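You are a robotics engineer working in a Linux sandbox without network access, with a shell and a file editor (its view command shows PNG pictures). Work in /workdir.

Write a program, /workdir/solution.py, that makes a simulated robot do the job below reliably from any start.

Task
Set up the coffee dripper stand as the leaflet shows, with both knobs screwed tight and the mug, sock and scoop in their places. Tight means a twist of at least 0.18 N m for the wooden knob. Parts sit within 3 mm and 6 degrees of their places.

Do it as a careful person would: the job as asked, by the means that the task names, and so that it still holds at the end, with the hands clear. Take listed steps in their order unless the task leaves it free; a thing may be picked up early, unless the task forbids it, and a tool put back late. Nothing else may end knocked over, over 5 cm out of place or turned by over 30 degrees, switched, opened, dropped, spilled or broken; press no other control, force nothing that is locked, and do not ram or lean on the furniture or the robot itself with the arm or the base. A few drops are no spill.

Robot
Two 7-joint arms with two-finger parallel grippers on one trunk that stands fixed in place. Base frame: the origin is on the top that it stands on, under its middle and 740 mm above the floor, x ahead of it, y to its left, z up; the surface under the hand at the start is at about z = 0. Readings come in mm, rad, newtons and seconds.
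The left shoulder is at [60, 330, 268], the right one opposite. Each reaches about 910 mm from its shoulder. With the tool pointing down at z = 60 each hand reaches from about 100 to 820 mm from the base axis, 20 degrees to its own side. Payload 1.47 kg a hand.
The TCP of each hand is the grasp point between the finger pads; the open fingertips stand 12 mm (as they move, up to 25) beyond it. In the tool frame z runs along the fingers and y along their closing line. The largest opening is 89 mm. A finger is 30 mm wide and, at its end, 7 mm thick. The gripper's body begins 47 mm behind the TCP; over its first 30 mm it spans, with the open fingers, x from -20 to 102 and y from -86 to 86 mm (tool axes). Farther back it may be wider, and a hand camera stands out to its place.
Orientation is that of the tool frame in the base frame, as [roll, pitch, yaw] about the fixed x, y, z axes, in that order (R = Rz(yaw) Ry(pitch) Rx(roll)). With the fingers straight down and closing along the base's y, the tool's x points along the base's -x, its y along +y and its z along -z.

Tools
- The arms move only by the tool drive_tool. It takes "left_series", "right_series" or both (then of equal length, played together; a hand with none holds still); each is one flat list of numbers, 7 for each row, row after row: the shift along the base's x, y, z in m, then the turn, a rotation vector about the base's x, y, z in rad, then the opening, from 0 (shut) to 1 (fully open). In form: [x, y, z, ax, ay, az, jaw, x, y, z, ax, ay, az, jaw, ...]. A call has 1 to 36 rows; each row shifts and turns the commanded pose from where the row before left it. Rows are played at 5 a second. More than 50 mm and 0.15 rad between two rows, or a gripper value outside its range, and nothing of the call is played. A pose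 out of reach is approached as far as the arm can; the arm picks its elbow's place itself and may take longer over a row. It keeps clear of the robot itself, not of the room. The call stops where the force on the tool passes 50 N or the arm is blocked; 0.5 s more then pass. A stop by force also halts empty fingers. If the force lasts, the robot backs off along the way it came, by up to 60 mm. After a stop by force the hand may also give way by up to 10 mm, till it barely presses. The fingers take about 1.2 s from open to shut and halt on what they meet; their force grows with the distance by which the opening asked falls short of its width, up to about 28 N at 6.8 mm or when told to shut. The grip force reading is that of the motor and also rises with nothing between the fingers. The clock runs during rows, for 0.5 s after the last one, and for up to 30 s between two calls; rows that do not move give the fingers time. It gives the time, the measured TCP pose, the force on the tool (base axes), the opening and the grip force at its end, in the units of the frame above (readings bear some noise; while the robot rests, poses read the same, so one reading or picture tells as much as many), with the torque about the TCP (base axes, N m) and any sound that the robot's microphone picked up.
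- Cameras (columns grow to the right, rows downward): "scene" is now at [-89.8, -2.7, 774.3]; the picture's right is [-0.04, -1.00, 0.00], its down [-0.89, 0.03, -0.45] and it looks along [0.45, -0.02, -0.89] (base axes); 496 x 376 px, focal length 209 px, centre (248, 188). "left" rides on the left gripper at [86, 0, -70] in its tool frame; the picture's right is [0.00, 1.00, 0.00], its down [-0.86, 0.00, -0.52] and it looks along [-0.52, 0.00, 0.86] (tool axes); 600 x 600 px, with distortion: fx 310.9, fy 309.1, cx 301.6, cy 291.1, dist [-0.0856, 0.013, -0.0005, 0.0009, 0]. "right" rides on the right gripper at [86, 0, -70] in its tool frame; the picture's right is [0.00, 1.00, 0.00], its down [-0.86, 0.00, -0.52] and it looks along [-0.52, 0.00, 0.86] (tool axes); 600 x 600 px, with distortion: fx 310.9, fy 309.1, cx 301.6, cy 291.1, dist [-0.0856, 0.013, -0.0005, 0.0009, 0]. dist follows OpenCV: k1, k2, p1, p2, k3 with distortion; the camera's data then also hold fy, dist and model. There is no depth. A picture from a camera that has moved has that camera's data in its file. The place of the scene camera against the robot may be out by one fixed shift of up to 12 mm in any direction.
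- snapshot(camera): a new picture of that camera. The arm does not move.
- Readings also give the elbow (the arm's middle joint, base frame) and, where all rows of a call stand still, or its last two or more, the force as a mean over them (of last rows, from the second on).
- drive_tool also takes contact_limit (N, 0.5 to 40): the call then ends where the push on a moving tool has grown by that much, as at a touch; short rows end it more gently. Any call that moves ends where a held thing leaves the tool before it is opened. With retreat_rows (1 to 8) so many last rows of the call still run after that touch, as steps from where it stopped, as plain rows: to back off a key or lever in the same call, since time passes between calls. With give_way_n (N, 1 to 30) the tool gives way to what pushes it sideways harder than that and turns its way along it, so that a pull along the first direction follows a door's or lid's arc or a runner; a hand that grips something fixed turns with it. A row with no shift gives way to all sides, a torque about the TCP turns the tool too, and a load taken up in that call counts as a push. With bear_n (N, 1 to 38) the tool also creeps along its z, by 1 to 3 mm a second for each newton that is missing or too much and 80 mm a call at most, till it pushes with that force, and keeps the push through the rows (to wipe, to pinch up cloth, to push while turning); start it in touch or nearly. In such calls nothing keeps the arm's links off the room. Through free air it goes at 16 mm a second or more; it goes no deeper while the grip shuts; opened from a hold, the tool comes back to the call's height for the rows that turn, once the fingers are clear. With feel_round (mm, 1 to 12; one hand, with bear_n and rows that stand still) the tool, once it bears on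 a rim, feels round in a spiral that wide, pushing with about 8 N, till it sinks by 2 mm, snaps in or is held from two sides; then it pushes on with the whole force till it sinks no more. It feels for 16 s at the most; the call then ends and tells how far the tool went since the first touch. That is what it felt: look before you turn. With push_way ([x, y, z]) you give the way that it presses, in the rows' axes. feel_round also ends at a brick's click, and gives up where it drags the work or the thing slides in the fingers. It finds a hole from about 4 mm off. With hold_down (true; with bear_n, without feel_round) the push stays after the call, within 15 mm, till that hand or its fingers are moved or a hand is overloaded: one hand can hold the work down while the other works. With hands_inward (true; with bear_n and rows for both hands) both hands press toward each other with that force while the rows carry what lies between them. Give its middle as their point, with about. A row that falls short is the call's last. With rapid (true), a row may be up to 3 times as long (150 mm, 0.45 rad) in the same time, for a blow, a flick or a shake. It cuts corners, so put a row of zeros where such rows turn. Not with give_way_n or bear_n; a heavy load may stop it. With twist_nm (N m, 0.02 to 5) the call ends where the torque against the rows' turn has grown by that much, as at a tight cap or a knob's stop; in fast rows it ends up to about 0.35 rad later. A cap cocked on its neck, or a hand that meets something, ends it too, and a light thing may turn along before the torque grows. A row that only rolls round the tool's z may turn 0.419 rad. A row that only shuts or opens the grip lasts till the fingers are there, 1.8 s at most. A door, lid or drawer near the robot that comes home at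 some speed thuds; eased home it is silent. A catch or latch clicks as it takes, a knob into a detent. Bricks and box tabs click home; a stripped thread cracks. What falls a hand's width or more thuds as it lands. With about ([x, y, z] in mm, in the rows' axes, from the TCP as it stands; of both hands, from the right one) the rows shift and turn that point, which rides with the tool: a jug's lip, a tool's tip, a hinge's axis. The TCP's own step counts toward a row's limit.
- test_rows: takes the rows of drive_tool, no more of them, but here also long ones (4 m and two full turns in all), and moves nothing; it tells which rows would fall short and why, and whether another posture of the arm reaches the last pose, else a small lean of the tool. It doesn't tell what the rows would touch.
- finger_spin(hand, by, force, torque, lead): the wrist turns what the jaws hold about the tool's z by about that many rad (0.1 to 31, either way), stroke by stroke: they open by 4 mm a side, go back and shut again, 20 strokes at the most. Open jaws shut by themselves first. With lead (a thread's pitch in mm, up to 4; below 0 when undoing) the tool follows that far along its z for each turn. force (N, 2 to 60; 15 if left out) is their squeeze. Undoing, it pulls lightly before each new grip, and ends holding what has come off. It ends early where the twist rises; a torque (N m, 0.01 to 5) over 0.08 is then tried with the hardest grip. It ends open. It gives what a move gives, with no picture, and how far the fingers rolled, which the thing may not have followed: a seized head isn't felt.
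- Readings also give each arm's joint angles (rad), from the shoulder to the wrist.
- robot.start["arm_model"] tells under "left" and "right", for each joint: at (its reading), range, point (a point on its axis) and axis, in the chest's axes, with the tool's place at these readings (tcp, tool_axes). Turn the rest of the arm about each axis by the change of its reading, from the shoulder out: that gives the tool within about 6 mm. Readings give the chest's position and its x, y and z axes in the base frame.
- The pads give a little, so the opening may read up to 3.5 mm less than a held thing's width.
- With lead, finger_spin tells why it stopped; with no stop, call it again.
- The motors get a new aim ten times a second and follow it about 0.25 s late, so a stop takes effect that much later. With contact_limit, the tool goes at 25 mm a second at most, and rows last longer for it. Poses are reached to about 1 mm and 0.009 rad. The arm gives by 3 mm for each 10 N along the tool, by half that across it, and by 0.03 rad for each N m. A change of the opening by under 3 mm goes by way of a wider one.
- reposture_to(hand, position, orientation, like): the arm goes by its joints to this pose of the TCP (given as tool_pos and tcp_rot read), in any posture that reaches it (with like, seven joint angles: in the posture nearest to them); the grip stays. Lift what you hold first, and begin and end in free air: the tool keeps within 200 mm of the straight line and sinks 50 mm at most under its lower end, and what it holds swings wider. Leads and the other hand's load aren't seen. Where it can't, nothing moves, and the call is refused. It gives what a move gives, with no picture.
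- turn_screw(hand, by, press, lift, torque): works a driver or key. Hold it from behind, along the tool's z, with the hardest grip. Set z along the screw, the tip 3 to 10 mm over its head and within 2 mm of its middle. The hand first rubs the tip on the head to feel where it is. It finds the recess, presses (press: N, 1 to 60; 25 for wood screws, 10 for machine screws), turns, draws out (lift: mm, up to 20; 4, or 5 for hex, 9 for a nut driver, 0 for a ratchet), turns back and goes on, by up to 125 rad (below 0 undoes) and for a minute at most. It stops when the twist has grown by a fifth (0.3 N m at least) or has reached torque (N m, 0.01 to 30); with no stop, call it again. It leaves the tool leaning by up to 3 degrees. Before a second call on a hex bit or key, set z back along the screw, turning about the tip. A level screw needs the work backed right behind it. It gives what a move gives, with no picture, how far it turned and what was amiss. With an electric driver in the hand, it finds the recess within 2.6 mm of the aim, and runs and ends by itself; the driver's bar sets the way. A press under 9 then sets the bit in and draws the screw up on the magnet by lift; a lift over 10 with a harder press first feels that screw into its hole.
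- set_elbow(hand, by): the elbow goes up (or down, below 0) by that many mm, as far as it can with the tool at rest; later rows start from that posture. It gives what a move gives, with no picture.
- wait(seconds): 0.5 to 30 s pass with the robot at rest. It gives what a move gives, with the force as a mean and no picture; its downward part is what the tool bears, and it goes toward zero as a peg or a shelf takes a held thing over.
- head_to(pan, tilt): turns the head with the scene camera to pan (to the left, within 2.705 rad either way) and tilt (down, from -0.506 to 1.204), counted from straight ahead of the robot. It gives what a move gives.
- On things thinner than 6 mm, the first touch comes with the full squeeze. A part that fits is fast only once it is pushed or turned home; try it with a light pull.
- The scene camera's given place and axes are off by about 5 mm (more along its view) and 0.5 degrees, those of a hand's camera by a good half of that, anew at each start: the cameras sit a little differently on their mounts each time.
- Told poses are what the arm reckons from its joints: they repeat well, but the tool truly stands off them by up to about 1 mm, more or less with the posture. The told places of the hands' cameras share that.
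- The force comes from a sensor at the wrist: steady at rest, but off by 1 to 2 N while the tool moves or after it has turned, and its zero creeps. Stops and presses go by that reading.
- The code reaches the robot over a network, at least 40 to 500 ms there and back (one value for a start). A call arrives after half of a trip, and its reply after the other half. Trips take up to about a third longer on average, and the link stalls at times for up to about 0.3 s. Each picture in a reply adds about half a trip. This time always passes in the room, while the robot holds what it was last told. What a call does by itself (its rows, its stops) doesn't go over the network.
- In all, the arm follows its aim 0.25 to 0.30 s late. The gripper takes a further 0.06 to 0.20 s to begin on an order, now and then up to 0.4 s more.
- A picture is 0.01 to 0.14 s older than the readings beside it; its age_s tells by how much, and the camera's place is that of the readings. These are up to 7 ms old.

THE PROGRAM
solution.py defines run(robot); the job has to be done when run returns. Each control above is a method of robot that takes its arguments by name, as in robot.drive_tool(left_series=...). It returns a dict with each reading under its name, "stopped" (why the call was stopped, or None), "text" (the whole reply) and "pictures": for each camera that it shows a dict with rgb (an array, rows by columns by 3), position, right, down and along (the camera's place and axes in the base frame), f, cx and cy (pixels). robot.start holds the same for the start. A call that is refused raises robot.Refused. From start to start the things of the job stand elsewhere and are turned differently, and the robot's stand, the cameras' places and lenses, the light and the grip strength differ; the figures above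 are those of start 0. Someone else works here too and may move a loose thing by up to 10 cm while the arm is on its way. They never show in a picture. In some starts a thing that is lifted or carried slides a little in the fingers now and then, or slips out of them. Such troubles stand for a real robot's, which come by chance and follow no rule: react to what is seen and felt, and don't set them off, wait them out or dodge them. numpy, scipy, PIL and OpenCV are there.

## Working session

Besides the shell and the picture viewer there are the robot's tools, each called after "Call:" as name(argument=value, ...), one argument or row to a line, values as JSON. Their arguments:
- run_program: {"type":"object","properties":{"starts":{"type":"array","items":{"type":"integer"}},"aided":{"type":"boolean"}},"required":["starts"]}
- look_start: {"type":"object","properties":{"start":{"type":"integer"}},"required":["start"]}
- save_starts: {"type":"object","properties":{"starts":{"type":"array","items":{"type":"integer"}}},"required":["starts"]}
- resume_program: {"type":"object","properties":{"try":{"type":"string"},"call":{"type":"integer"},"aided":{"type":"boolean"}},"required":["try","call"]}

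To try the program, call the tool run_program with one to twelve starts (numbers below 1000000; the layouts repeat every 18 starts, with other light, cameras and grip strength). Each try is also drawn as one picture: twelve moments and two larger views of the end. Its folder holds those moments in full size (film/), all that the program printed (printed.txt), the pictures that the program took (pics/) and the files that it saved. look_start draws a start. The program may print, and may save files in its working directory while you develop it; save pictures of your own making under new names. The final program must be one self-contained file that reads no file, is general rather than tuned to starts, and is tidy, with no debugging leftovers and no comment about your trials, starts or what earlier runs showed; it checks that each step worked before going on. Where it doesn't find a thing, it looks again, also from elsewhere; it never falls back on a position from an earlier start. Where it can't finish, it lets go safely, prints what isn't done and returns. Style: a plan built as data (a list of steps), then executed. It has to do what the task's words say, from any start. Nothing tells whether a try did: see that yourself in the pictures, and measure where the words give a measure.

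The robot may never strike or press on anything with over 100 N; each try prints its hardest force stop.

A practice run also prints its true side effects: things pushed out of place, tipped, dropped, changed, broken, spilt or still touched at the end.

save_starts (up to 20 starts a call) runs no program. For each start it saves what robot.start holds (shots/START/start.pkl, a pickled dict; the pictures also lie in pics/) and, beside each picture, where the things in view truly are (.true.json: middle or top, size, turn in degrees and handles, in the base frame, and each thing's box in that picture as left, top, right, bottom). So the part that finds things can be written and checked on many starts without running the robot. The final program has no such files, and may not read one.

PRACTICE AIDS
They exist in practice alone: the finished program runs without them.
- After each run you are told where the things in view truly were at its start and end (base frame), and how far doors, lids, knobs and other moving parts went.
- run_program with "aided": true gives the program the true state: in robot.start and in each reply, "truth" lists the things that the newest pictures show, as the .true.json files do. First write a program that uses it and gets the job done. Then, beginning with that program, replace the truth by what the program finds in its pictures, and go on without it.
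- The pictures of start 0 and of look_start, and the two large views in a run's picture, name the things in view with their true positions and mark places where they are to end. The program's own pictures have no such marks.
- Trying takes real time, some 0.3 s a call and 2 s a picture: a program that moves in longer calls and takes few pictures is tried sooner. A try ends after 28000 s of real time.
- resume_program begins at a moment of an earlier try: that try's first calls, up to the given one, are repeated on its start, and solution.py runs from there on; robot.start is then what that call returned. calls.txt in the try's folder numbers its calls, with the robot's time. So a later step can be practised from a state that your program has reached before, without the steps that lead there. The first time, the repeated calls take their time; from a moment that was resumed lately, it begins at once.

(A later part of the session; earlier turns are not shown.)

```bash
cd /workdir; cat src/60_views* src/62_search* src/64_fit*
```

```text
# ------------------------------------------------------------------------------------------------------- pictures

# For warmth, redness and brightness: where a colour begins, is full, starts to fade and ends.
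COLOURS = {
    "red wood": ((0.3, 0.8, 5, 6), None, None),
    "light wood": ((0.18, 0.36, 0.85, 1.2), (-1, -0.9, 0.06, 0.12), None),
    "brass": ((0.18, 0.4, 5, 6), (-2, -1.9, 0.0, 0.05), None),
    "clay": ((0.2, 0.4, 0.95, 1.2), (0.02, 0.07, 1, 2), None),
    "cloth": ((0.1, 0.2, 0.5, 0.7), (-1, -0.9, 0.0, 0.04), None),
    "blue": ((-6, -5, -0.5, -0.25), None, None),
    "paper": ((0.0, 0.08, 0.3, 0.45), None, (0.1, 0.3, 1.0, 1.3)),
    "grey": ((-0.4, -0.2, 0.08, 0.18), None, None),
}


class View:
    """One picture, with its camera's geometry and the parts of the robot that may stand in it.

    The camera stands off its told place by two twists: `mount`, shared by all its pictures, and this picture's `own`.
    """

    def __init__(self, camera, picture, world, mount):
        self.camera, self.mount, self.own = camera, mount, np.zeros(6)
        self.rgb = np.asarray(picture["rgb"], np.float32)
        self.size = np.array(self.rgb.shape[1::-1])
        axes = Rotation.from_matrix(np.c_[picture["right"], picture["down"], picture["along"]]).as_matrix()
        self.told = make_pose(picture["position"], axes)
        self.focal = np.array([picture["f"], picture.get("fy", picture["f"])])
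        self.middle = np.array([picture["cx"], picture["cy"]]) - 0.5
        self.lens = np.array(picture.get("dist", np.zeros(5)), float)
        self.tools = dict(world.tool)
        self.robot = robot_bodies(world, camera)
        self.update()
        self.hidden = self.robot_mask()
        self.tones, self.likeness = self.balanced_tones(world), {}

    def update(self):
        self.pose = self.told @ from_twist(self.mount + self.own)
        self.eye = self.pose[:3, 3]

    def pose_of(self, thing):
        """Where a thing was when the picture was taken."""
        return self.tools[thing.holder] @ thing.in_tool if thing.holder else thing.pose

    def project(self, points):
        """Pixels of points; those behind the camera or far off its axis land far outside the picture."""
        local = (points - self.eye) @ self.pose[:3, :3]
        depth = np.maximum(local[..., 2], 1e-3)
        x, y = local[..., 0] / depth, local[..., 1] / depth
        k1, k2, p1, p2, k3 = self.lens
        r2 = np.minimum(x * x + y * y, 3.0)
        scale = 1 + r2 * (k1 + r2 * (k2 + r2 * k3))
        bent = np.stack([x * scale + 2 * p1 * x * y + p2 * (r2 + 2 * np.minimum(x * x, 3)),
                         y * scale + 2 * p2 * x * y + p1 * (r2 + 2 * np.minimum(y * y, 3))], -1)
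        return np.clip(bent * self.focal + self.middle, -2e4, 2e4)

    def rays(self, pixels):
        """Directions through pixels, scaled to a depth of 1."""
        flat = cv2.undistortPoints(((pixels - self.middle) / self.focal)[:, None], np.eye(3), self.lens)[:, 0]
        return np.c_[flat, np.ones(len(flat))] @ self.pose[:3, :3].T

    def depth(self, points):
        return (points - self.eye) @ self.pose[:3, 2]

    def on_plane(self, pixels, height):
        rays = self.rays(pixels)
        return self.eye + rays * ((height - self.eye[2]) / np.minimum(rays[:, 2], -1e-3))[:, None]

    def frames(self, pixels, border=0):
        return ((pixels >= border) & (pixels <= self.size - 1 - border)).all(-1)

    def sample(self, image, pixels):
        """Values of an image at an array (rows, columns, 2) of pixels; zero outside."""
        return cv2.remap(image, pixels.astype(np.float32), None, cv2.INTER_LINEAR)

    def fill(self, mask, corners, value=1):
        """Paints a convex piece, cut off just in front of the camera."""
        depth = self.depth(corners)
        front, back = corners[depth > 12], corners[depth <= 12]
        if len(front) < 1:
            return
        share = ((depth[depth > 12] - 12)[:, None] / (depth[depth > 12][:, None] - depth[depth <= 12]))[..., None]
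        corners = np.r_[front, (front[:, None] + share * (back - front[:, None])).reshape(-1, 3)]
        corners = corners[cv2.convexHull(self.project(corners).astype(np.float32), returnPoints=False)[:, 0]]
        outline = np.linspace(corners, np.roll(corners, -1, 0), 6, endpoint=False, axis=1).reshape(-1, 3)
        cv2.fillPoly(mask, [self.project(outline).round().astype(np.int32)], value)

    def robot_mask(self):
        mask = np.zeros(self.size[::-1], np.uint8)
        for pose, solid in self.robot:
            self.fill(mask, apply(pose, solid.corners))
        return cv2.dilate(mask, np.ones((5, 5), np.uint8)) > 0

    def balanced_tones(self, world):
        """Warmth, redness and brightness of each pixel, counted from those of the grey table."""
        red, green, blue = np.moveaxis(np.log(cv2.GaussianBlur(self.rgb, (0, 0), 0.6) + 6), 2, 0)
        tones = np.dstack([red - blue, (red + blue) / 2 - green, green])
        rows, columns = np.nonzero(~self.hidden[::5, ::5])
        points = self.on_plane(np.c_[columns, rows] * 5.0, 0.0)
        on_top = norm(points - (100, 0, 0), axis=1) < 300 if world.table is None else world.inside_table(points) > 20
        seen = tones[rows * 5, columns * 5]
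        neutral = np.abs(seen[:, 0]) < 0.4
        seen = seen[neutral & on_top] if (neutral & on_top).sum() > 150 else seen[neutral]
        return tones - np.median(seen[np.abs(seen[:, 0] - np.percentile(seen[:, 0], 15)) < 0.1], 0)

    def like(self, colour):
        """How much each pixel looks like a colour, from 0 to 1."""
        if colour not in self.likeness:
            shares = [np.interp(self.tones[..., channel], limits, (0, 1, 1, 0))
                      for channel, limits in enumerate(COLOURS[colour]) if limits]
            print_size = 9 if colour == "paper" else 1
            self.likeness[colour] = cv2.morphologyEx(np.prod(shares, axis=0).astype(np.float32), cv2.MORPH_CLOSE,
                                                     np.ones((print_size, print_size)))
        return self.likeness[colour]


BALL = Solid(np.concatenate([ring(np.cos(a), np.sin(a), count=10) for a in (-1.3, -0.7, 0, 0.7, 1.3)]) * 1.08)


def robot_bodies(world, camera):
    """The robot as (pose, convex solid) pairs, less the housing of the camera that looks."""
    bodies = [(np.eye(4), solid) for solid in COLUMNS + (TRUNK[:3] if camera == "scene" else TRUNK)]
    for hand in HANDS:
        solids = hand_solids(world.opening[hand]) + ([] if hand == camera else CAMERA_HOUSING)
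        bodies += [(world.tool[hand], solid) for solid in solids]
        centres, radii, _, _ = link_balls(hand, world.joints[hand])
        pieces = [np.r_[BALL.corners * radii[i] + centres[i], BALL.corners * radii[i + 1] + centres[i + 1]]
                  for i in range(LINK_COUNT - 1)]
        bodies += [(np.eye(4), Solid(corners)) for corners in pieces]
    return bodies


# -------------------------------------------------------------------------------------------------- finding things

def find_table(views, cell=PLANK / 16):
    """Pose of the table's rectangle, from the edges and plank seams that the views show in the plane of its top."""
    ticks = np.arange(-140, 141) * cell
    plane = np.stack(np.broadcast_arrays(ticks[None, :], ticks[:, None], 0.0), -1)
    total, count = np.zeros(plane.shape[:2] + (5,), np.float32), np.zeros(plane.shape[:2] + (1,), np.float32)
    for view in views:
        pixels = view.project(plane)
        known = cv2.erode(view.sample((~view.hidden).astype(np.float32), pixels), np.ones((5, 5))) > 0.99
        smooth = cv2.medianBlur(view.tones, 5)
        tones = view.sample(smooth, pixels)[..., ::2] * np.float32((3, 1))
        seams = np.clip(view.tones[..., 2] - smooth[..., 2], 0, 0.08) * view.like("grey")
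        seams = view.sample(cv2.dilate(seams, np.ones((3, 3))), pixels)
        total += np.dstack([*np.gradient(cv2.GaussianBlur(tones, (0, 0), 0.8), axis=(1, 0)), seams]) * known[..., None]
        count += known[..., None]
    slopes, seams = np.split(total / np.maximum(count, 1), [4], axis=2)
    slopes, seams = slopes / (norm(slopes, axis=2, keepdims=True) + 0.05), seams[..., 0] / 0.08
    half_x, half_y = np.round(TABLE_HALF / cell).astype(int)
    best = (-np.inf, None)
    for yaw in range(180):
        frame, spin = turn(2, yaw), cv2.getRotationMatrix2D((140, 140), yaw, 1.0)
        turned, lines = (cv2.warpAffine(image, spin, seams.shape) for image in (slopes, seams))
        along, across = (np.hypot(*(turned[..., c] * frame[0, k] + turned[..., c + 2] * frame[1, k] for c in (0, 1)))
                         for k in (0, 1))
        lines = lines - (np.roll(lines, 3, 0) + np.roll(lines, -3, 0)) / 2
        sides, lines = (cv2.blur(image, (2 * half_x + 1, 1)) * half_x for image in (across - along, lines))
        ends = cv2.blur(along - across, (1, 2 * half_y + 1)) * half_y
        score = sum(np.roll(sides, k * half_y, 0) + np.roll(ends, k * half_x, 1) for k in (1, -1))
        score += sum(np.roll(lines, 16 * k, 0) for k in range(-2, 3))
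        for foot in apply(inverse(frame), list(SHOULDER.values())):
            score[:, np.abs(ticks - foot[0]) > TABLE_HALF[0] - 30] = -np.inf
            score[np.abs(ticks - foot[1]) > TABLE_HALF[1] - 30] = -np.inf
        row, column = np.unravel_index(score.argmax(), score.shape)
        if score[row, column] > best[0]:
            best = (score[row, column], frame @ shift(ticks[column], ticks[row]))
    return best[1]


def covered(view, things):
    """Mask of the pixels that the robot or these things take up."""
    mask = np.zeros(view.size[::-1], np.uint8)
    for thing in things:
        for solid in thing.shape.solids:
            view.fill(mask, apply(view.pose_of(thing), solid.corners))
    grow = 2 * int(view.focal[0] / 110) + 1
    return (cv2.dilate(mask, np.ones((grow, grow), np.uint8)) > 0) | view.hidden


class Evidence:
    """How well the colours in some views bear out a shape at given poses; other things' pixels count for nothing."""

    def __init__(self, world, views, thing):
        self.world, self.views, self.shape = world, views, thing.shape
        self.palette = sorted(set(self.shape.colours))
        self.dot_layer = np.array([self.palette.index(colour) for colour in self.shape.dot_colours])
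        self.maps, self.free = [], []
        for view in views:
            others = [other for other in world.located() if other is not thing and not (
                thing.shape is SOCK and other.shape is BEAKER)]
            free = ~covered(view, others)
            against = 0.35 + 0.65 * view.like("grey")
            layers = [(view.like(colour) - (1 - view.like(colour)) * against) * free for colour in self.palette]
            self.maps.append(np.pad(np.array(layers, np.float32), ((0, 0), (1, 1), (1, 1))))
            self.free.append(np.pad(free, 1))

    def weigh(self, poses, index, count=None):
        """For each pose, in one view: the pixels for it less those against it, the pixels seen, and all of its pixels."""
        view, shape, dots = self.views[index], self.shape, slice(count)
        rotations = np.swapaxes(poses[:, :3, :3], 1, 2)
        points = shape.dots[dots] @ rotations + poses[:, None, :3, 3]
        facing = np.einsum("pnj,pnj->pn", shape.normals[dots] @ rotations, view.eye - points)
        weight = np.maximum(facing, 0) * view.focal[0] ** 2 / np.maximum(view.depth(points), 100) ** 3
        weight *= shape.dot_area * len(shape.dots) / points.shape[1]
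        column, row = np.moveaxis(np.clip(view.project(points) + 1.5, 0, view.size + 1).astype(int), 2, 0)
        return ((weight * self.maps[index][self.dot_layer[dots], row, column]).sum(1),
                (weight * self.free[index][row, column]).sum(1), weight.sum(1))

    def score(self, poses):
        return sum(self.weigh(poses, index, 400)[0] for index in range(len(self.views)))

    def judge(self, pose):
        """The share of the visible surface that has the right colour (-1 to 1), and the share that is best seen."""
        support, seen, whole = np.array([self.weigh(pose[None], index) for index in range(len(self.views))])[..., 0].T
        return support.sum() / max(seen.sum(), 1.0), (seen / np.maximum(whole, 1.0)).max()

    def seeds(self, index, rest, spacing):
        """Places on the table near which a view shows the shape's colours."""
        view = self.views[index]
        shown = cv2.morphologyEx(np.uint8(self.maps[index].max(0)[1:-1, 1:-1] > 0.3), cv2.MORPH_OPEN, np.ones((3, 3)))
        rows, columns = np.nonzero(shown[::2, ::2])
        if not len(rows):
            return np.zeros((0, 2))
        points = view.on_plane(np.c_[columns, rows] * 2.0, apply(rest, self.shape.centre)[2])
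        cells = np.unique(np.round(points[self.world.inside_table(points) > -10, :2] / spacing), axis=0)
        reach = int(min(0.4 * self.shape.radius, 32) / spacing)
        around = np.array(list(itertools.product(range(-reach, reach + 1), repeat=2)))
        places = np.unique((cells[:, None] + around).reshape(-1, 2), axis=0) * spacing
        return places[self.world.inside_table(np.c_[places, np.zeros(len(places))]) > 0.3 * self.shape.radius - 20]

    def best_poses(self, rests, first=0):
        """For each way of lying, the pose on the table that fits best, with its score; tries the views from `first` on."""
        random, found = np.random.default_rng(2), []
        spacing = float(np.clip(self.shape.radius / 10, 5, 20))
        for rest in rests:
            centred = shift(*-apply(rest, self.shape.centre)[:2]) @ rest
            round_ = self.shape.spins and abs(rest[2, 2]) > 0.99
            yaws = [0.0] if round_ else np.radians(np.arange(0, 360, 15 if self.shape.radius < 80 else 10))
            tries = []
            for index in range(first, len(self.views)):
                places = np.array([(x, y, yaw) for x, y in self.seeds(index, rest, spacing) for yaw in yaws])
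                if len(places):
                    scores = np.concatenate([self.weigh(laid(part, centred), index, 70)[0]
                                             for part in np.array_split(places, len(places) // 3000 + 1)])
                    tries += distinct(places[np.argsort(-scores)[:600]], self.shape.radius)
            if not tries:
                continue
            tries = np.array(tries)
            for size in (1.0, 0.7, 0.5, 0.3, 0.2, 0.1):
                moves = random.normal(0, 1, (len(tries), 30, 3)) * size * (spacing, spacing, 0.2 * (not round_))
                moves[:, 0] = 0
                moved = tries[:, None] + moves
                scores = self.score(laid(moved.reshape(-1, 3), centred)).reshape(len(tries), -1)
                order = np.argsort(-scores.max(1))[:max(3, len(tries) * 2 // 3)]
                tries = moved[order, scores[order].argmax(1)]
            found.append((scores.max(), laid(tries[:1], centred)[0]))
        return sorted(found, key=lambda entry: -entry[0])


class SheetEvidence(Evidence):
    """The leaflet is large, flat and often close to a camera, so its pixels are counted along their rays."""

    def weigh(self, poses, index, count=None):
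        view, sheets = self.views[index], poses @ SHEET
        pixels = evenly_spread(6 * (count or 600))[:, :2] * (view.size - 1)
        column, row = (pixels + 1.5).astype(int).T
        eye = np.einsum("pj,pjk->pk", view.eye - sheets[:, :3, 3], sheets[:, :3, :3])[:, None]
        rays = view.rays(pixels) @ sheets[:, :3, :3]
        t = -eye[..., 1:2] / np.where(np.abs(rays[..., 1:2]) < 1e-6, 1e-6, rays[..., 1:2])
        weight = ((np.abs(eye + t * rays)[..., ::2] < SHEET_HALF) & (t > 0)).all(-1) * view.size.prod() / len(pixels)
        return weight @ self.maps[index][0, row, column], weight @ self.free[index][row, column], weight.sum(1)


def laid(places, rest):
    """Poses from rows of (x, y, yaw)."""
    poses = np.tile(np.eye(4), (len(places), 1, 1))
    poses[:, :3, :3], poses[:, :2, 3] = axis_rotation(2, places[:, 2]), places[:, :2]
    return poses @ rest


def distinct(places, radius, count=6):
    """The first few of the rows (x, y, yaw) that are not near one another."""
    kept = []
    while len(places) and len(kept) < count:
        kept.append(places[0])
        turned = np.abs(np.angle(np.exp(1j * (places[:, 2] - places[0, 2]))))
        places = places[(norm(places[:, :2] - places[0, :2], axis=1) > 0.4 * radius) | (turned > 0.7)]
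    return kept


# ------------------------------------------------------------------------------------------- measuring by the edges

def spread(sideways, upward, tilt, yaw):
    """How far a pose may be off, in mm and degrees, as six standard deviations in base axes (if held: tool axes)."""
    return np.array([sideways, sideways, upward, *np.radians((tilt, tilt, yaw))])


LYING_FLAT, LYING_LOOSELY = spread(20, 0.05, 0.03, 20), spread(20, 3, 6, 20)
SEATED, STANDING_FAST, FLAT_AND_FAST = spread(2, 2, 2, 6), spread(1.5, 0.4, 0.4, 2), spread(1.5, 0.03, 0.02, 2)
HELD = np.array([3, 1.2, 3, *np.radians((1.2, 3, 1.5))])
MOUNT_SPREAD, VIEW_SPREAD = spread(2, 2, 0.25, 0.25), spread(0.6, 0.6, 0.12, 0.12)
WIDE_SEARCH, NARROW_SEARCH = (14, 10, 7, 4, 3, 2.5), (5, 3.5, 2.5, 2.5)


@dataclass
class Support:
    """The share of a thing's visible outline that lies on an edge, and the number of points that were tried."""
    share: float
    count: int

    @property
    def merit(self):
        return self.count * (self.share - 0.45)

    @property
    def confirms(self):
        return self.share >= 0.5 and self.count >= 15

    @property
    def denies(self):
        return self.share < 0.35 and self.count >= 30


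def sight_blocked(world, view, thing, points):
    """Which points near a thing's outline are hidden by something else, or lie against something of its colour."""
    rays = points - view.eye
    distance, blocked = norm(rays, axis=1), np.zeros(len(points), bool)
    for other in world.located():
        pose = view.pose_of(other)
        near = norm(np.cross(apply(pose, other.shape.centre) - view.eye, rays), axis=1) < other.shape.radius * distance
        if other is not thing and near.any():
            hit = other.shape.first_hit(apply(inverse(pose), view.eye), rays[near] @ pose[:3, :3])
            alike = other.shape.colours[0] == thing.shape.colours[0]
            blocked[near] |= hit < (np.inf if alike else 1 - 4 / distance[near])
    column, row = np.clip(view.project(points).round().astype(int), 0, view.size - 1).T
    behind = np.flatnonzero(view.hidden[row, column] & ~blocked)
    for pose, solid in view.robot if len(behind) else ():
        enter, leave = solid.crossing(apply(inverse(pose), view.eye), rays[behind] @ pose[:3, :3])
        blocked[behind] |= (enter < leave) & (leave > 0) & (enter < 1.01)
    return blocked


def outline(world, view, thing):
    """Points on the edges of a thing that a view shows, in the thing's frame, with their outward steps and colours."""
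    shape, pose = thing.shape, view.pose_of(thing)
    eye = apply(inverse(pose), view.eye)
    shown = np.flatnonzero((shape.edge_faces @ np.r_[eye, 1]).prod(1) < 0)
    starts, ends = np.swapaxes(shape.edge_ends[shown], 0, 1)
    middles = (starts + ends) / 2 - eye
    counts = norm(np.cross(ends - starts, middles), axis=1) / (middles ** 2).sum(1) * view.focal[0] / 2.5
    marks = np.arange(0.5, counts.sum(), max(1.0, counts.sum() / 500))
    which = np.searchsorted(np.cumsum(counts), marks)
    edge, along = shown[which], (ends - starts)[which]
    points = starts[which] + along * ((np.cumsum(counts)[which] - marks) / counts[which])[:, None]
    outward = unit(np.cross(along, points - eye))
    outward *= (np.sign((outward * shape.edge_away[edge]).sum(1)) * norm(points - eye, axis=1) / view.focal[0])[:, None]
    hit = shape.first_hit(eye, points + outward - eye)
    keep = np.where(shape.edge_is_rim[edge], hit > 1 - 1.5 / norm(points - eye, axis=1), np.isinf(hit))
    keep &= view.frames(view.project(apply(pose, points)), 6)
    for hole in shape.holes:
        keep &= shape.edge_is_rim[edge] | ~hole.contains(points)
    for side in (2.5, -2.5):
        keep[keep] = ~sight_blocked(world, view, thing, apply(pose, (points + side * outward)[keep]))
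    return points[keep], outward[keep], shape.edge_colours[edge][keep]


def edge_offsets(view, pixels, normals, colours, reach):
    """How far outward along each normal the picture shows the edge of that colour, and how clearly (0 to 1)."""
    offsets = np.arange(-reach - 4, reach + 4.1, 0.5)
    lines = pixels[:, None] + offsets[:, None] * normals[:, None]
    sideways = normals[:, None, ::-1] * (1, -1)
    rgb = sum(view.sample(view.rgb, lines + k * sideways) for k in (-1, 0, 1)) / 3
    like = np.zeros(lines.shape[:2])
    for colour in set(colours):
        like[colours == colour] = view.sample(view.like(colour), lines[colours == colour])
    slope = ndimage.gaussian_filter1d(rgb, 1.5, axis=1, order=1)
    slope = norm(slope - 0.6 * slope.mean(2, keepdims=True), axis=2)
    contrast = slope / (ndimage.uniform_filter1d(rgb.mean(2), 7, axis=1) + 20)
    like = ndimage.uniform_filter1d(like, 4, axis=1)
    middle, before, after = slope[:, 8:-8], slope[:, 7:-9], slope[:, 9:-7]
    clarity = (contrast / (contrast + 0.025))[:, 8:-8] * (0.25 + 0.75 * like[:, 4:-12]) * (1 - 0.4 * like[:, 13:-3])
    clarity *= (middle >= before) & (middle > after)
    best = np.arange(len(pixels)), (clarity * (1 - 0.35 * (offsets[8:-8] / reach) ** 2)).argmax(1)
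    bend = np.minimum(before[best] + after[best] - 2 * middle[best], -1e-6)
    return offsets[8:-8][best[1]] + 0.25 * np.clip((before[best] - after[best]) / bend, -1, 1), clarity[best]


def edge_equations(world, view, thing, reach):
    """Misses in pixels, their clarity, and how they change with a twist of the thing and with one of the camera."""
    local, outward, colours = outline(world, view, thing)
    if len(local) < 5:
        return None
    pose = view.pose_of(thing)
    points = apply(pose, local)
    pixels = view.project(points)
    jacobian = np.stack([view.project(points + 0.1 * axis) - pixels for axis in (X, Y, Z)], 2) * 10
    outward = outward @ pose[:3, :3].T
    along = np.einsum("nij,nj->ni", jacobian, np.cross(outward, points - view.eye))
    normals = unit(along[:, ::-1] * (1, -1))
    normals *= np.sign(np.einsum("ni,nij,nj->n", normals, jacobian, outward))[:, None]
    misses, clarity = edge_offsets(view, pixels, normals, colours, reach)
    gain = np.einsum("ni,nij->nj", normals, jacobian)
    by_thing = np.c_[gain @ pose[:3, :3], np.cross(local - thing.shape.centre, gain @ pose[:3, :3])]
    by_camera = -np.c_[gain @ view.pose[:3, :3], np.cross(points - view.eye, gain) @ view.pose[:3, :3]]
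    return misses, clarity, by_thing, by_camera


def fit(world, views, spreads, reaches=WIDE_SEARCH, calibrate=False):
    """Moves things, and a little the cameras, until their outlines lie on the edges in the views.

    spreads maps each thing, the base first, to how far its pose may be off. Gives each thing's support.
    """
    cameras = sorted({view.camera for view in views}) if calibrate else []
    slots = {key: np.arange(6) + 6 * index for index, key in enumerate([*spreads, *views, *cameras])}
    state, prior = np.zeros(6 * len(slots)), np.zeros((6 * len(slots),) * 2)
    first_poses = {thing: thing.pose @ shift(*thing.shape.centre) for thing in spreads}
    for thing, deviations in spreads.items():
        whiten = np.kron(np.eye(2), (thing.in_tool if thing.holder else thing.pose)[:3, :3]) / deviations[:, None]
        prior[np.ix_(slots[thing], slots[thing])] = whiten.T @ whiten + np.diag([0, 0, 0, 0, 0, 1e8 * thing.shape.spins])
    for view in views:
        state[slots[view]], prior[slots[view], slots[view]] = view.own, VIEW_SPREAD ** -2
        if calibrate:
            state[slots[view.camera]], prior[slots[view.camera], slots[view.camera]] = view.mount, MOUNT_SPREAD ** -2
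    for reach in reaches:
        rows, misses, clarity, owners = [np.zeros((0, len(state)))], [], [], []
        for view, thing in itertools.product(views, spreads):
            found = edge_equations(world, view, thing, reach)
            if found:
                rows.append(np.zeros((len(found[0]), len(state))))
                rows[-1][:, slots[thing]], rows[-1][:, slots[view]] = found[2:]
                if calibrate:
                    rows[-1][:, slots[view.camera]] = found[3]
                misses, clarity, owners = misses + list(found[0]), clarity + list(found[1]), owners + [thing] * len(found[0])
        rows, misses, clarity, step = np.concatenate(rows), np.array(misses), np.array(clarity), np.zeros(len(state))
        for scale in np.geomspace(reach / 2, max(reach / 6, 0.5), 4):
            weights = np.clip(3 * clarity - 0.3, 0, 1) / (1 + ((misses - rows @ step) / scale) ** 2) ** 1.5 / max(scale, 0.8) ** 2
            step = np.linalg.solve(rows.T * weights @ rows + prior, rows.T @ (weights * misses) - prior @ state)
        state = state + step
        for thing, pose in first_poses.items():
            world.put(thing, pose @ from_twist(state[slots[thing]]) @ shift(*-thing.shape.centre))
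        for view in views:
            view.own = state[slots[view]]
            if calibrate:
                view.mount[:] = state[slots[view.camera]]
            view.update()
    on_edge = (np.abs(misses - rows @ step) < 1.2) & (clarity > 0.15)
    return {thing: Support(on_edge[own].sum() / max(own.sum(), 1), own.sum())
            for thing in spreads for own in [np.array([owner is thing for owner in owners], bool)]}


def best_fit(world, views, thing, spreads, poses, searches=(WIDE_SEARCH,)):
    """Fits a thing from each of some poses, with its landmarks; keeps the best outcome if the edges bear it out."""
    def state():
        return [(part, part.pose) for part in spreads], [(view, view.own) for view in views]

    def restore(parts, twists):
        for part, pose in parts:
            world.put(part, pose)
        for view, view.own in twists:
            view.update()

    first, outcomes = state(), []
    for pose, reaches in itertools.product(poses, searches):
        world.put(thing, pose)
        outcomes.append((fit(world, views, spreads, reaches)[thing], state()))
        restore(*first)
    support, best = max(outcomes, key=lambda outcome: (outcome[0].confirms, outcome[0].merit + 3 * (outcome is outcomes[0])))
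    if support.confirms:
        restore(*best)
    return support
```

```bash
cd /workdir; cat src/66_eyes* src/70_planner*
```

```text
# ---------------------------------------------------------------------------------------------------------- looking

HEAD_PANS, HEAD_TILT = (-1.1, -2.2, 1.1, 2.2, 0.0), 1.2
TALLEST_LOOSE_THING = 115.0
SURVEY_TARGETS = [(x, y, 0) for y in (-150, 170) for x in (-360, 0, 360)]
FROM_HIGH_ABOVE = [(elevation, distance) for distance in (450, 380, 520) for elevation in (80, 65, 50)]
FROM_ABOVE = [(elevation, distance) for distance in (240, 300, 380) for elevation in (75, 60, 45)]
FROM_THE_SIDE = [(elevation, distance) for distance in (220, 280, 350) for elevation in (25, 38, 12, 52)]
FROM_AFAR = [(elevation, distance) for distance in (380, 450, 320) for elevation in (30, 42, 20)]
SLIDES = [shift(x, 0, z) @ turn(1, angle) for x in (0, 14, -14) for z in (0, 12) for angle in (0, 12, -12)][1:]


def viewing_pose(target, azimuth, elevation, distance, roll):
    """The tool pose from which the hand's camera sees a target a little above the fingers."""
    facing = shift(*target) @ turn(2, azimuth) @ turn(1, 90 - elevation) @ shift(z=distance) @ turn(0, 180)
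    return facing @ turn(2, roll) @ turn(0, -15) @ inverse(CAMERA_IN_TOOL)


def hidden_share(world, hand, eye, points, sought):
    """The share of some points that the other arm, the trunk or things other than those sought hide from an eye."""
    rays, balls = points - eye, world.arm_balls(OTHER[hand])
    along = np.clip((balls[:, :3] - eye) @ rays.T / (rays ** 2).sum(1), 0, 1)
    hidden = (norm(eye + along[..., None] * rays - balls[:, None, :3], axis=2) < balls[:, 3:] + 2).any(0)
    for solid in TRUNK + COLUMNS:
        enter, leave = solid.crossing(eye, rays)
        hidden |= (enter < leave) & (leave > 0) & (enter < 1)
    for thing in world.located():
        near = norm(np.cross(thing.centre - eye, unit(rays)), axis=1).min() < thing.shape.radius
        if near and thing not in sought:
            hidden |= thing.shape.first_hit(apply(inverse(thing.pose), eye), rays @ thing.pose[:3, :3]) < 0.99
    return hidden.mean()


def viewpoints(world, hand, points, stances, sought=(), earlier=()):
    """A few (cost, hand, posture) from which a hand sees some points.

    stances lists (elevation, distance) in order of preference. The line of sight should differ from the earlier ones.
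    """
    target, mover = points.mean(0), Mover(world, hand, world.opening[hand], slack=TRAVEL_SLACK + 4)
    poses, costs = [], []
    for (rank, (elevation, distance)), azimuth in itertools.product(enumerate(stances), range(0, 360, 20)):
        sight = direction(azimuth, elevation)
        rolled = np.array([viewing_pose(target, azimuth, elevation, distance, roll) for roll in range(0, 360, 45)])
        reach = norm(rolled[:, :3, 3] - 240 * rolled[:, :3, 2] - SHOULDER[hand], axis=1)
        rolled = rolled[(reach > 270) & (reach < 680)]
        rolled = rolled[mover.hand_room(rolled) >= 0] if len(rolled) else rolled
        if len(rolled):
            sameness = max([abs(sight @ unit(view.eye - target)) for view in earlier], default=0)
            cost = 0.12 * rank + 8 * max(sameness - 0.55, 0)
            cost += 6 * hidden_share(world, hand, target + distance * sight, points, sought)
            poses += list(rolled)
            costs += [cost] * len(rolled)
    effort = [np.dot(gap(world.tool[hand], pose), (1 / 900, 1 / 200)) + 0.5 * max(pose[2, 2] + 0.3, 0)
              + 0.4 * max(unit(SHOULDER[hand] - pose[:3, 3]) @ pose[:3, 2], 0) for pose in poses]
    found = []
    for index in np.argsort(np.add(costs, effort))[:150]:
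        joints, strain = mover.ranked_postures(poses[index])
        if len(joints):
            found.append((costs[index] + 0.6 * strain[0], hand, joints[0]))
        if len(found) >= 12:
            break
    return found


def landmarks_of(thing):
    return apply(thing.pose, thing.shape.dots[:24])


def looseness(thing):
    return LYING_LOOSELY if thing.shape in (SOCK, SCOOP) or 3 < tilt_of(thing.pose) < 87 else LYING_FLAT


class Eyes:
    """Takes pictures and keeps the world's record of the things up to date."""

    def __init__(self, body):
        self.body, self.world = body, body.world
        self.mounts = {camera: np.zeros(6) for camera in ("scene", *HANDS)}

    def picture(self, camera):
        reply = self.body.call("snapshot", camera=camera)
        return View(camera, reply["pictures"][camera], self.world, self.mounts[camera])

    def look(self, points, stances, sought=(), earlier=(), hands=HANDS):
        """Takes a picture of some points with whichever free hand gets the better view."""
        return self.picture(self.body.travel([option for hand in hands if not self.world.load_of(hand)
                                              for option in viewpoints(self.world, hand, points, stances, sought, earlier)]))

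    def look_round(self, points, stances, sought, count, hands=HANDS):
        """Pictures of some points from different sides, as many of `count` as the arms can take."""
        views = []
        with suppress(Blocked):
            for _ in range(count):
                views.append(self.look(points, stances, sought, views, hands))
        return views

    def find_room(self):
        """Finds the table and the leaflet, which stands with its back to the wall."""
        world, leaflet, views = self.world, self.world["leaflet"], []
        for pan in HEAD_PANS:
            self.body.call("head_to", pan=pan, tilt=HEAD_TILT)
            views.append(self.picture("scene"))
        world.table = find_table(views)
        views += [self.picture(hand) for hand in HANDS]
        evidence = SheetEvidence(world, views, leaflet)
        for _, pose in evidence.best_poses(LEAFLET.starts):
            leaflet.pose = pose if evidence.judge(pose)[0] > 0.2 else None
        if world.table[:3, 1] @ (-X if leaflet.pose is None else leaflet.pose[:3, 1]) < 0:
            world.table = world.table @ turn(2, 180)
        return views[-2:]

    def search(self, thing, views, rests, first=0):
        """Looks for a thing in the views from `first` on, and checks it in all of them; tells whether it was found."""
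        evidence = Evidence(self.world, views, thing)
        found = evidence.best_poses(rests, first)
        poses = [pose for score, pose in found if score > 0.6 * found[0][0] and evidence.judge(pose)[0] > 0.25]
        if poses:
            self.world.put(thing, poses[0])
            if not self.measure_loose(thing, views, poses).confirms:
                self.world.forget(thing)
        return thing.pose is not None

    def measure_loose(self, thing, views, poses):
        """Fits a thing that lies by itself, from each of some poses and from their lookalikes."""
        poses = [pose @ change for pose in poses for change in [np.eye(4), *thing.shape.lookalikes]]
        return best_fit(self.world, views, thing, {thing: looseness(thing)}, poses)

    def frame_spreads(self):
        return {part: FLAT_AND_FAST if part.shape is BASE else STANDING_FAST for part in self.world.frame()}

    def measure_on_stand(self, thing, views, guesses=()):
        """Fits a thing that is held over the stand or sits on it, with the stand's frame; it may be at some guesses."""
        own = {thing: HELD if thing.holder else SEATED}
        if guesses:
            best_fit(self.world, views, thing, own, [thing.pose, *guesses])
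        return best_fit(self.world, views, thing, {**self.frame_spreads(), **own}, [thing.pose], (NARROW_SEARCH, WIDE_SEARCH))

    def survey(self, views, things, fallen=False):
        """Looks over the table, front first, until some things are found or every part of it was seen twice."""
        world, targets, searched = self.world, apply(self.world.table, SURVEY_TARGETS), 0
        world.floor = TALLEST_LOOSE_THING * (len(things) > 1)
        try:
            for count, target in enumerate([*targets, *targets]):
                with suppress(Blocked):
                    views.append(self.look(target + ring(150, 0, count=8), FROM_HIGH_ABOVE,
                                           earlier=views[-len(targets):][:1] if count >= len(targets) else ()))
                if count >= 2:
                    if all([self.search(thing, views, thing.shape.lies if fallen else thing.shape.starts, searched)
                            for thing in things if thing.pose is None]):
                        return
                    searched = len(views)
        finally:
            world.floor = 0.0

    def calibrate(self):
        """Learns how the hands' cameras sit on their mounts, from views of the base; tells whether that worked."""
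        base, views = self.world["base"], []
        if base.pose is None:
            self.find_anywhere(base)
        for hand, stances in itertools.product(HANDS, (FROM_ABOVE, FROM_ABOVE[::-1], FROM_ABOVE)):
            with suppress(Blocked):
                views.append(self.look(landmarks_of(base), stances, [base], views[-2:], [hand]))
        if not self.measure_loose(base, views, [base.pose]).confirms:
            self.find_again(base, views[-1:])
            raise Trouble("the base was not where it had been seen")
        seen = [thing for thing in self.world.located()
                if norm(thing.centre - base.centre) < 300 and thing.shape is not LEAFLET]
        return fit(self.world, views, {thing: looseness(thing) for thing in seen}, calibrate=True)[base].confirms

    def find_again(self, thing, views=()):
        """Looks for a thing that is not where it was: in the views at hand, round its last place, then everywhere."""
        around, views = np.r_[thing.centre[:2], 0] + ring(130, 0, count=8), list(views)
        self.world.last_seen.update(self.world.poses())
        self.world.forget(thing)
        if views and self.search(thing, views, thing.shape.lies):
            return
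        for _ in range(2):
            with suppress(Blocked):
                views.append(self.look(around, FROM_HIGH_ABOVE, earlier=views))
                if self.search(thing, views, thing.shape.lies, len(views) - 1):
                    return
        self.find_anywhere(thing)

    def find_anywhere(self, thing):
        self.survey([], [thing], fallen=True)
        if thing.pose is None:
            raise Lost(f"the {thing.name} is nowhere to be seen")

    def gone_near(self, thing, views):
        """The loose things near a thing that the views show to be no longer where they were."""
        return [other for other in self.world.located() if other is not thing and other.seat is None and not other.holder
                and other.shape is not LEAFLET and norm(other.centre - thing.centre) < 220 and self.is_gone(other, views)]

    def is_still_at(self, thing, pose, hand, tolerance):
        """Measures a thing anew with a hand's camera; says no if it has moved by more than so many mm or degrees."""
        views = [self.picture(hand)]
        if thing.seat is not None:
            self.measure_frame(views)
        elif best_fit(self.world, views, thing, {thing: looseness(thing)}, [pose]).denies:
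            return False
        return max(gap(thing.pose, pose)) < tolerance

    def confirm(self, thing, views):
        """Measures a loose thing in fresh views; finds it and its neighbours again, and says no, if they were moved."""
        gone = self.gone_near(thing, views)
        there = self.measure_loose(thing, views, [thing.pose]).confirms
        if not there:
            self.find_again(thing, views)
        for other in gone:
            with suppress(Lost):
                self.find_again(other, views)
        return there and not gone

    def is_gone(self, thing, views):
        share, seen = Evidence(self.world, views, thing).judge(thing.pose)
        return seen > 0.6 and share < -0.1

    def inspect(self, thing):
        """Takes a close look at a loose thing, wherever it is by now."""
        if thing.pose is None:
            self.find_anywhere(thing)
        views = []
        for _ in range(3):
            views = [self.look(landmarks_of(thing), FROM_ABOVE, [thing], views)]
            if self.confirm(thing, views):
                return True
        raise Trouble(f"the {thing.name} cannot be made out")

    def measure_frame(self, views):
        """Fits the base and what stands on it; if it is not there any more, it is found again."""
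        base = self.world["base"]
        support = best_fit(self.world, views, base, self.frame_spreads(), [base.pose])
        if support.denies and support.count > 120:
            self.find_again(base, views)
            raise Trouble("the base has moved")

    def sees_load(self, thing):
        """Measures a held thing against the stand from where the cameras are; says no if either is not there."""
        views = [self.picture(hand) for hand in HANDS]
        return not self.measure_on_stand(thing, views).denies and not self.is_gone(self.world["base"], views)

    def measure_load(self, thing, point):
        """Measures a held thing against the stand near the point where they are to meet; tells whether that worked."""
        world, hand = self.world, thing.holder
        nearest = sorted(apply(thing.pose, thing.shape.dots[:60]), key=lambda dot: norm(dot - point))
        views = self.look_round(np.r_[point + ring(14, 2, count=6), nearest[:12:2]], FROM_THE_SIDE, [thing], 2)
        views.append(self.picture(hand))
        self.measure_frame(views)
        support = self.measure_on_stand(thing, views)
        if support.share < 0.6:
            support = self.measure_on_stand(thing, views, [world.tool[hand] @ slide @ thing.in_tool for slide in SLIDES])
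        return not support.denies


# ------------------------------------------------------------------------------------- choosing how to carry a thing

LIFTS = (25.0, 45.0, 70.0, 100.0, 130.0, 170.0)
LEG_COST, USUAL_STRAIN, SHUNNED = 3.0, 1.0, 3.0


@dataclass(eq=False)
class Place:
    """A pose in which a thing can be left, and how far it has to rise from there to be free of everything."""
    pose: np.ndarray
    final: bool = False
    cost: float = 0.0
    lift: float = None


@dataclass
class Stance:
    """An arm's postures at a place: drawn back along its fingers, at the grasp, and with the thing lifted."""
    strain: float
    backed: np.ndarray
    gripping: np.ndarray
    lifted: np.ndarray


@dataclass
class Leg:
    """One carry of a thing, by one hand in one grasp, with the cost of the whole way that it begins."""
    hand: str
    grasp: Grasp
    start: Place
    end: Place
    cost: float


class Planner:
    """Finds the fewest and easiest carries that bring a thing to one of its goals, by way of other places if need be.

    A key is a hand with a grasp. `shunned` lists (hand, tool pose) where something went wrong before.
    """

    def __init__(self, world, thing, shunned=()):
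        self.world, self.thing, self.shunned, self.movers = world, thing, shunned, {}
        self.grasps = [grasp for grasp in thing.shape.grasps if self.suits(grasp)]
        if thing.holder:
            width = world.opening[thing.holder]
            self.grasps.insert(0, Grasp(inverse(thing.in_tool), width, min(width + 18, FULL_OPENING)))
        self.keys = list(itertools.product(HANDS, self.grasps))
        self.key_costs = np.array([LEG_COST + grasp.cost for _, grasp in self.keys])

    def suits(self, grasp):
        """Whether the open hand gets round the thing itself."""
        balls = np.r_[finger_balls(grasp.opening), palm_balls(grasp.opening)]
        points = np.array([apply(grasp.pose @ shift(z=-back), balls[:, :3]) for back in (0, 12, 24)])
        return (self.thing.shape.distance(points) - balls[:, 3]).min() > 1

    def mover(self, hand, opening):
        if (hand, opening) not in self.movers:
            self.movers[hand, opening] = Mover(self.world, hand, opening, self.thing, seating=True, alone=True)
        return self.movers[hand, opening]

    def free_lift(self, pose):
        balls = self.thing.shape.balls
        room = self.mover("left", 0).room(np.array([apply(raised(pose, lift), balls[:, :3]) for lift in LIFTS]), balls[:, 3])
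        return next((lift for lift, left in zip(LIFTS, room) if left > 8), LIFTS[1])

    def guesses(self, place):
        """For each key at a place: what it costs the hand to get in there, and a guess at the arm's strain."""
        if place.lift is None:
            place.lift = self.free_lift(place.pose)
        tools, openings = np.array([place.pose @ grasp.pose for grasp in self.grasps]), np.array([g.opening for g in self.grasps])
        cost = np.zeros(len(tools))
        for opening in set(openings):
            rows, mover = openings == opening, self.mover("left", opening)
            room = np.min([mover.hand_room(poses) for poses in (
                tools[rows], tools[rows] @ shift(z=-APPROACH / 2), tools[rows] @ shift(z=-APPROACH),
                raised(tools[rows], place.lift / 2), raised(tools[rows], place.lift))], axis=0)
            cost[rows] = np.where(room >= 0, 0.8 * (mover.hand_room(raised(tools[rows], 6)) < 5), np.inf)
        costs = {hand: cost + place.cost for hand in HANDS}
        for hand, tool in self.shunned:
            costs[hand] += SHUNNED * (norm(tools[:, :3] - tool[:3], axis=1) @ (100, 0, 100, 1) < 45)
        reach = np.array([norm(tools[:, :3, 3] - 247 * tools[:, :3, 2] - SHOULDER[hand], axis=1) for hand in HANDS])
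        strain = np.where((reach > 120) & (reach < 715), USUAL_STRAIN + ((reach - 470) / 300) ** 2, np.inf)
        return np.ravel(list(costs.values())), strain.ravel()

    def stances(self, hand, grasp, place):
        """The ways in which an arm can work at a place, the most comfortable first."""
        tool, mover = place.pose @ grasp.pose, self.mover(hand, grasp.opening)
        candidates, strains = mover.ranked_postures(tool)
        for joints, strain in list(zip(candidates, strains))[:30:6]:
            ends = [mover.straight_way(joints, end) for end in (tool @ shift(z=-APPROACH), raised(tool, place.lift))]
            if all(end is not None for end in ends):
                ends = np.array(ends)
                cramped = np.maximum(12 - mover.arm_room(ends), 0).sum() / 12 + 4 * max(0.3 - limit_margin(ends).min(), 0)
                yield Stance(strain + cramped, ends[0], joints, ends[1])

    def first_leg(self, places):
        """The first carry of the best way from where the thing is to a final one of the places, or None."""
        places = [Place(self.thing.pose), *places]
        (squeezes, strains), checked = np.swapaxes([self.guesses(place) for place in places], 0, 1), set()
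        if self.thing.holder:
            squeezes[0] = 0
            strains[0] = [0 if hand == self.thing.holder and grasp is self.grasps[0] else np.inf for hand, grasp in self.keys]
            checked = {(0, key) for key in range(len(self.keys))}
        for _ in range(1500):
            cost, legs = cheapest_legs(squeezes + strains, self.key_costs, [place.final for place in places])
            if legs is None:
                break
            unchecked = [(row, key) for start, key, end in legs for row in (start, end) if (row, key) not in checked]
            if not unchecked:
                start, key, end = legs[0]
                return Leg(*self.keys[key], places[start], places[end], cost)
            row, key = unchecked[0]
            strains[row, key] = next((stance.strain for stance in self.stances(*self.keys[key], places[row])), np.inf)
            checked.add((row, key))
        return None

    def free_way(self, hand, grasp, stance, stroke):
        """The postures in which a hand takes the thing along as much of a stroke, a list of poses, as it can."""
        return self.mover(hand, grasp.opening).free_way(stance.gripping, [pose @ grasp.pose for pose in stroke])

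    def turning_stances(self):
        """(cost, hand, grasp, stance) for each key that can turn the thing where it is, the likeliest first."""
        place = Place(self.thing.pose, lift=LIFTS[0])
        squeezes, strains = self.guesses(place)
        for key in np.argsort(squeezes + strains + self.key_costs):
            hand, grasp = self.keys[key]
            if grasp.for_turning and np.isfinite(squeezes[key] + strains[key]):
                for stance in itertools.islice(self.stances(hand, grasp, place), 1):
                    yield squeezes[key] + stance.strain + self.key_costs[key], hand, grasp, stance

    def turning_key(self, stroke):
        """The key that takes the thing furthest along a stroke with the least strain."""
        options = [(cost + 2 * len(stroke) / len(way), hand, grasp)
                   for cost, hand, grasp, stance in itertools.islice(self.turning_stances(), 60)
                   for way in [self.free_way(hand, grasp, stance, stroke)] if way]
        if not options:
            raise Trouble(f"no hand can get at the {self.thing.name} to turn it")
        return min(options, key=lambda option: option[0])[1:]

    def open_sides(self):
        """From how many sides a hand can get at the thing to turn it."""
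        return len({round(heading(grasp.pose[:3, 2])) for _, _, grasp, _ in self.turning_stances()})

    def slide_ends(self):
        """The poses to which the thing can be shifted over the table and then turned, the nearest first."""
        start, balls, ends = self.thing.pose, self.thing.shape.balls, []

        def room(poses):
            points = np.array([apply(pose, balls[:, :3]) for pose in poses])
            return np.minimum(self.mover("left", 0).room(points, balls[:, 3], floor=False),
                              self.world.inside_table(points).min(1) - 30)

        least = min(room([start])[0] - 0.5, 4)
        for distance, azimuth in [(0, 0), *itertools.product((35, 70, 110), range(0, 360, 30))]:
            shifted = shift(*distance * direction(azimuth)) @ start
            for angle in range(-125, 126, 25) if room(shifting(start, shifted)).min() >= least else ():
                if room(turning(shifted, angle)).min() >= least:
                    ends.append((distance + abs(angle), shifted @ turn(2, angle)))
        return [pose for _, pose in sorted(ends, key=lambda end: end[0])]

    def resting_places(self, final=False):
        """For each way in which the thing can lie and face, the two best free spots of the table."""
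        world, shape, places = self.world, self.thing.shape, []
        spots = np.array([(x, y, 0.0) for x in range(-100, 700, 40) for y in range(-450, 600, 40)])
        spots = spots[world.inside_table(spots) > 60]
        awkward = np.max([np.abs(norm(spots - SHOULDER[hand], axis=1) - 560) for hand in HANDS], axis=0)
        for rest, yaw in itertools.product(shape.rests, range(0, 360, 45)):
            pose = turn(2, yaw) @ shift(*-apply(rest, shape.centre)[:2]) @ rest
            points = spots[:, None] + apply(pose, shape.balls[:, :3])
            room = np.minimum(self.mover("left", 0).room(points, shape.balls[:, 3] + 20, floor=False) + 20,
                              world.inside_table(points).min(1) - 40)
            merit = np.where(room > 18, room - awkward / 8, -np.inf)
            for _ in range(2):
                if np.isfinite(merit.max()):
                    places.append(Place(shift(*spots[merit.argmax()]) @ pose, final))
                    merit[norm(spots - spots[merit.argmax()], axis=1) < 130] = -np.inf
        return places


def cheapest_legs(costs, key_costs, finals, most=3):
    """The cost and the list of (start row, key, end row) of the cheapest way from row 0 to a final row of the costs."""
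    totals = np.r_[0.0, np.full(len(costs) - 1, np.inf)]
    ways, best = [[] for _ in costs], (np.inf, None)
    for _ in range(most):
        picked = totals[:, None] + costs
        starts, placed = picked.argmin(0), picked.min(0) + key_costs + costs
        totals, keys = placed.min(1), placed.argmin(1)
        totals[0] = np.inf
        ways = [ways[starts[key]] + [(starts[key], key, row)] for row, key in enumerate(keys)]
        best = min([best] + [(totals[row], ways[row]) for row in np.flatnonzero(finals)], key=lambda entry: entry[0])
    return best
```

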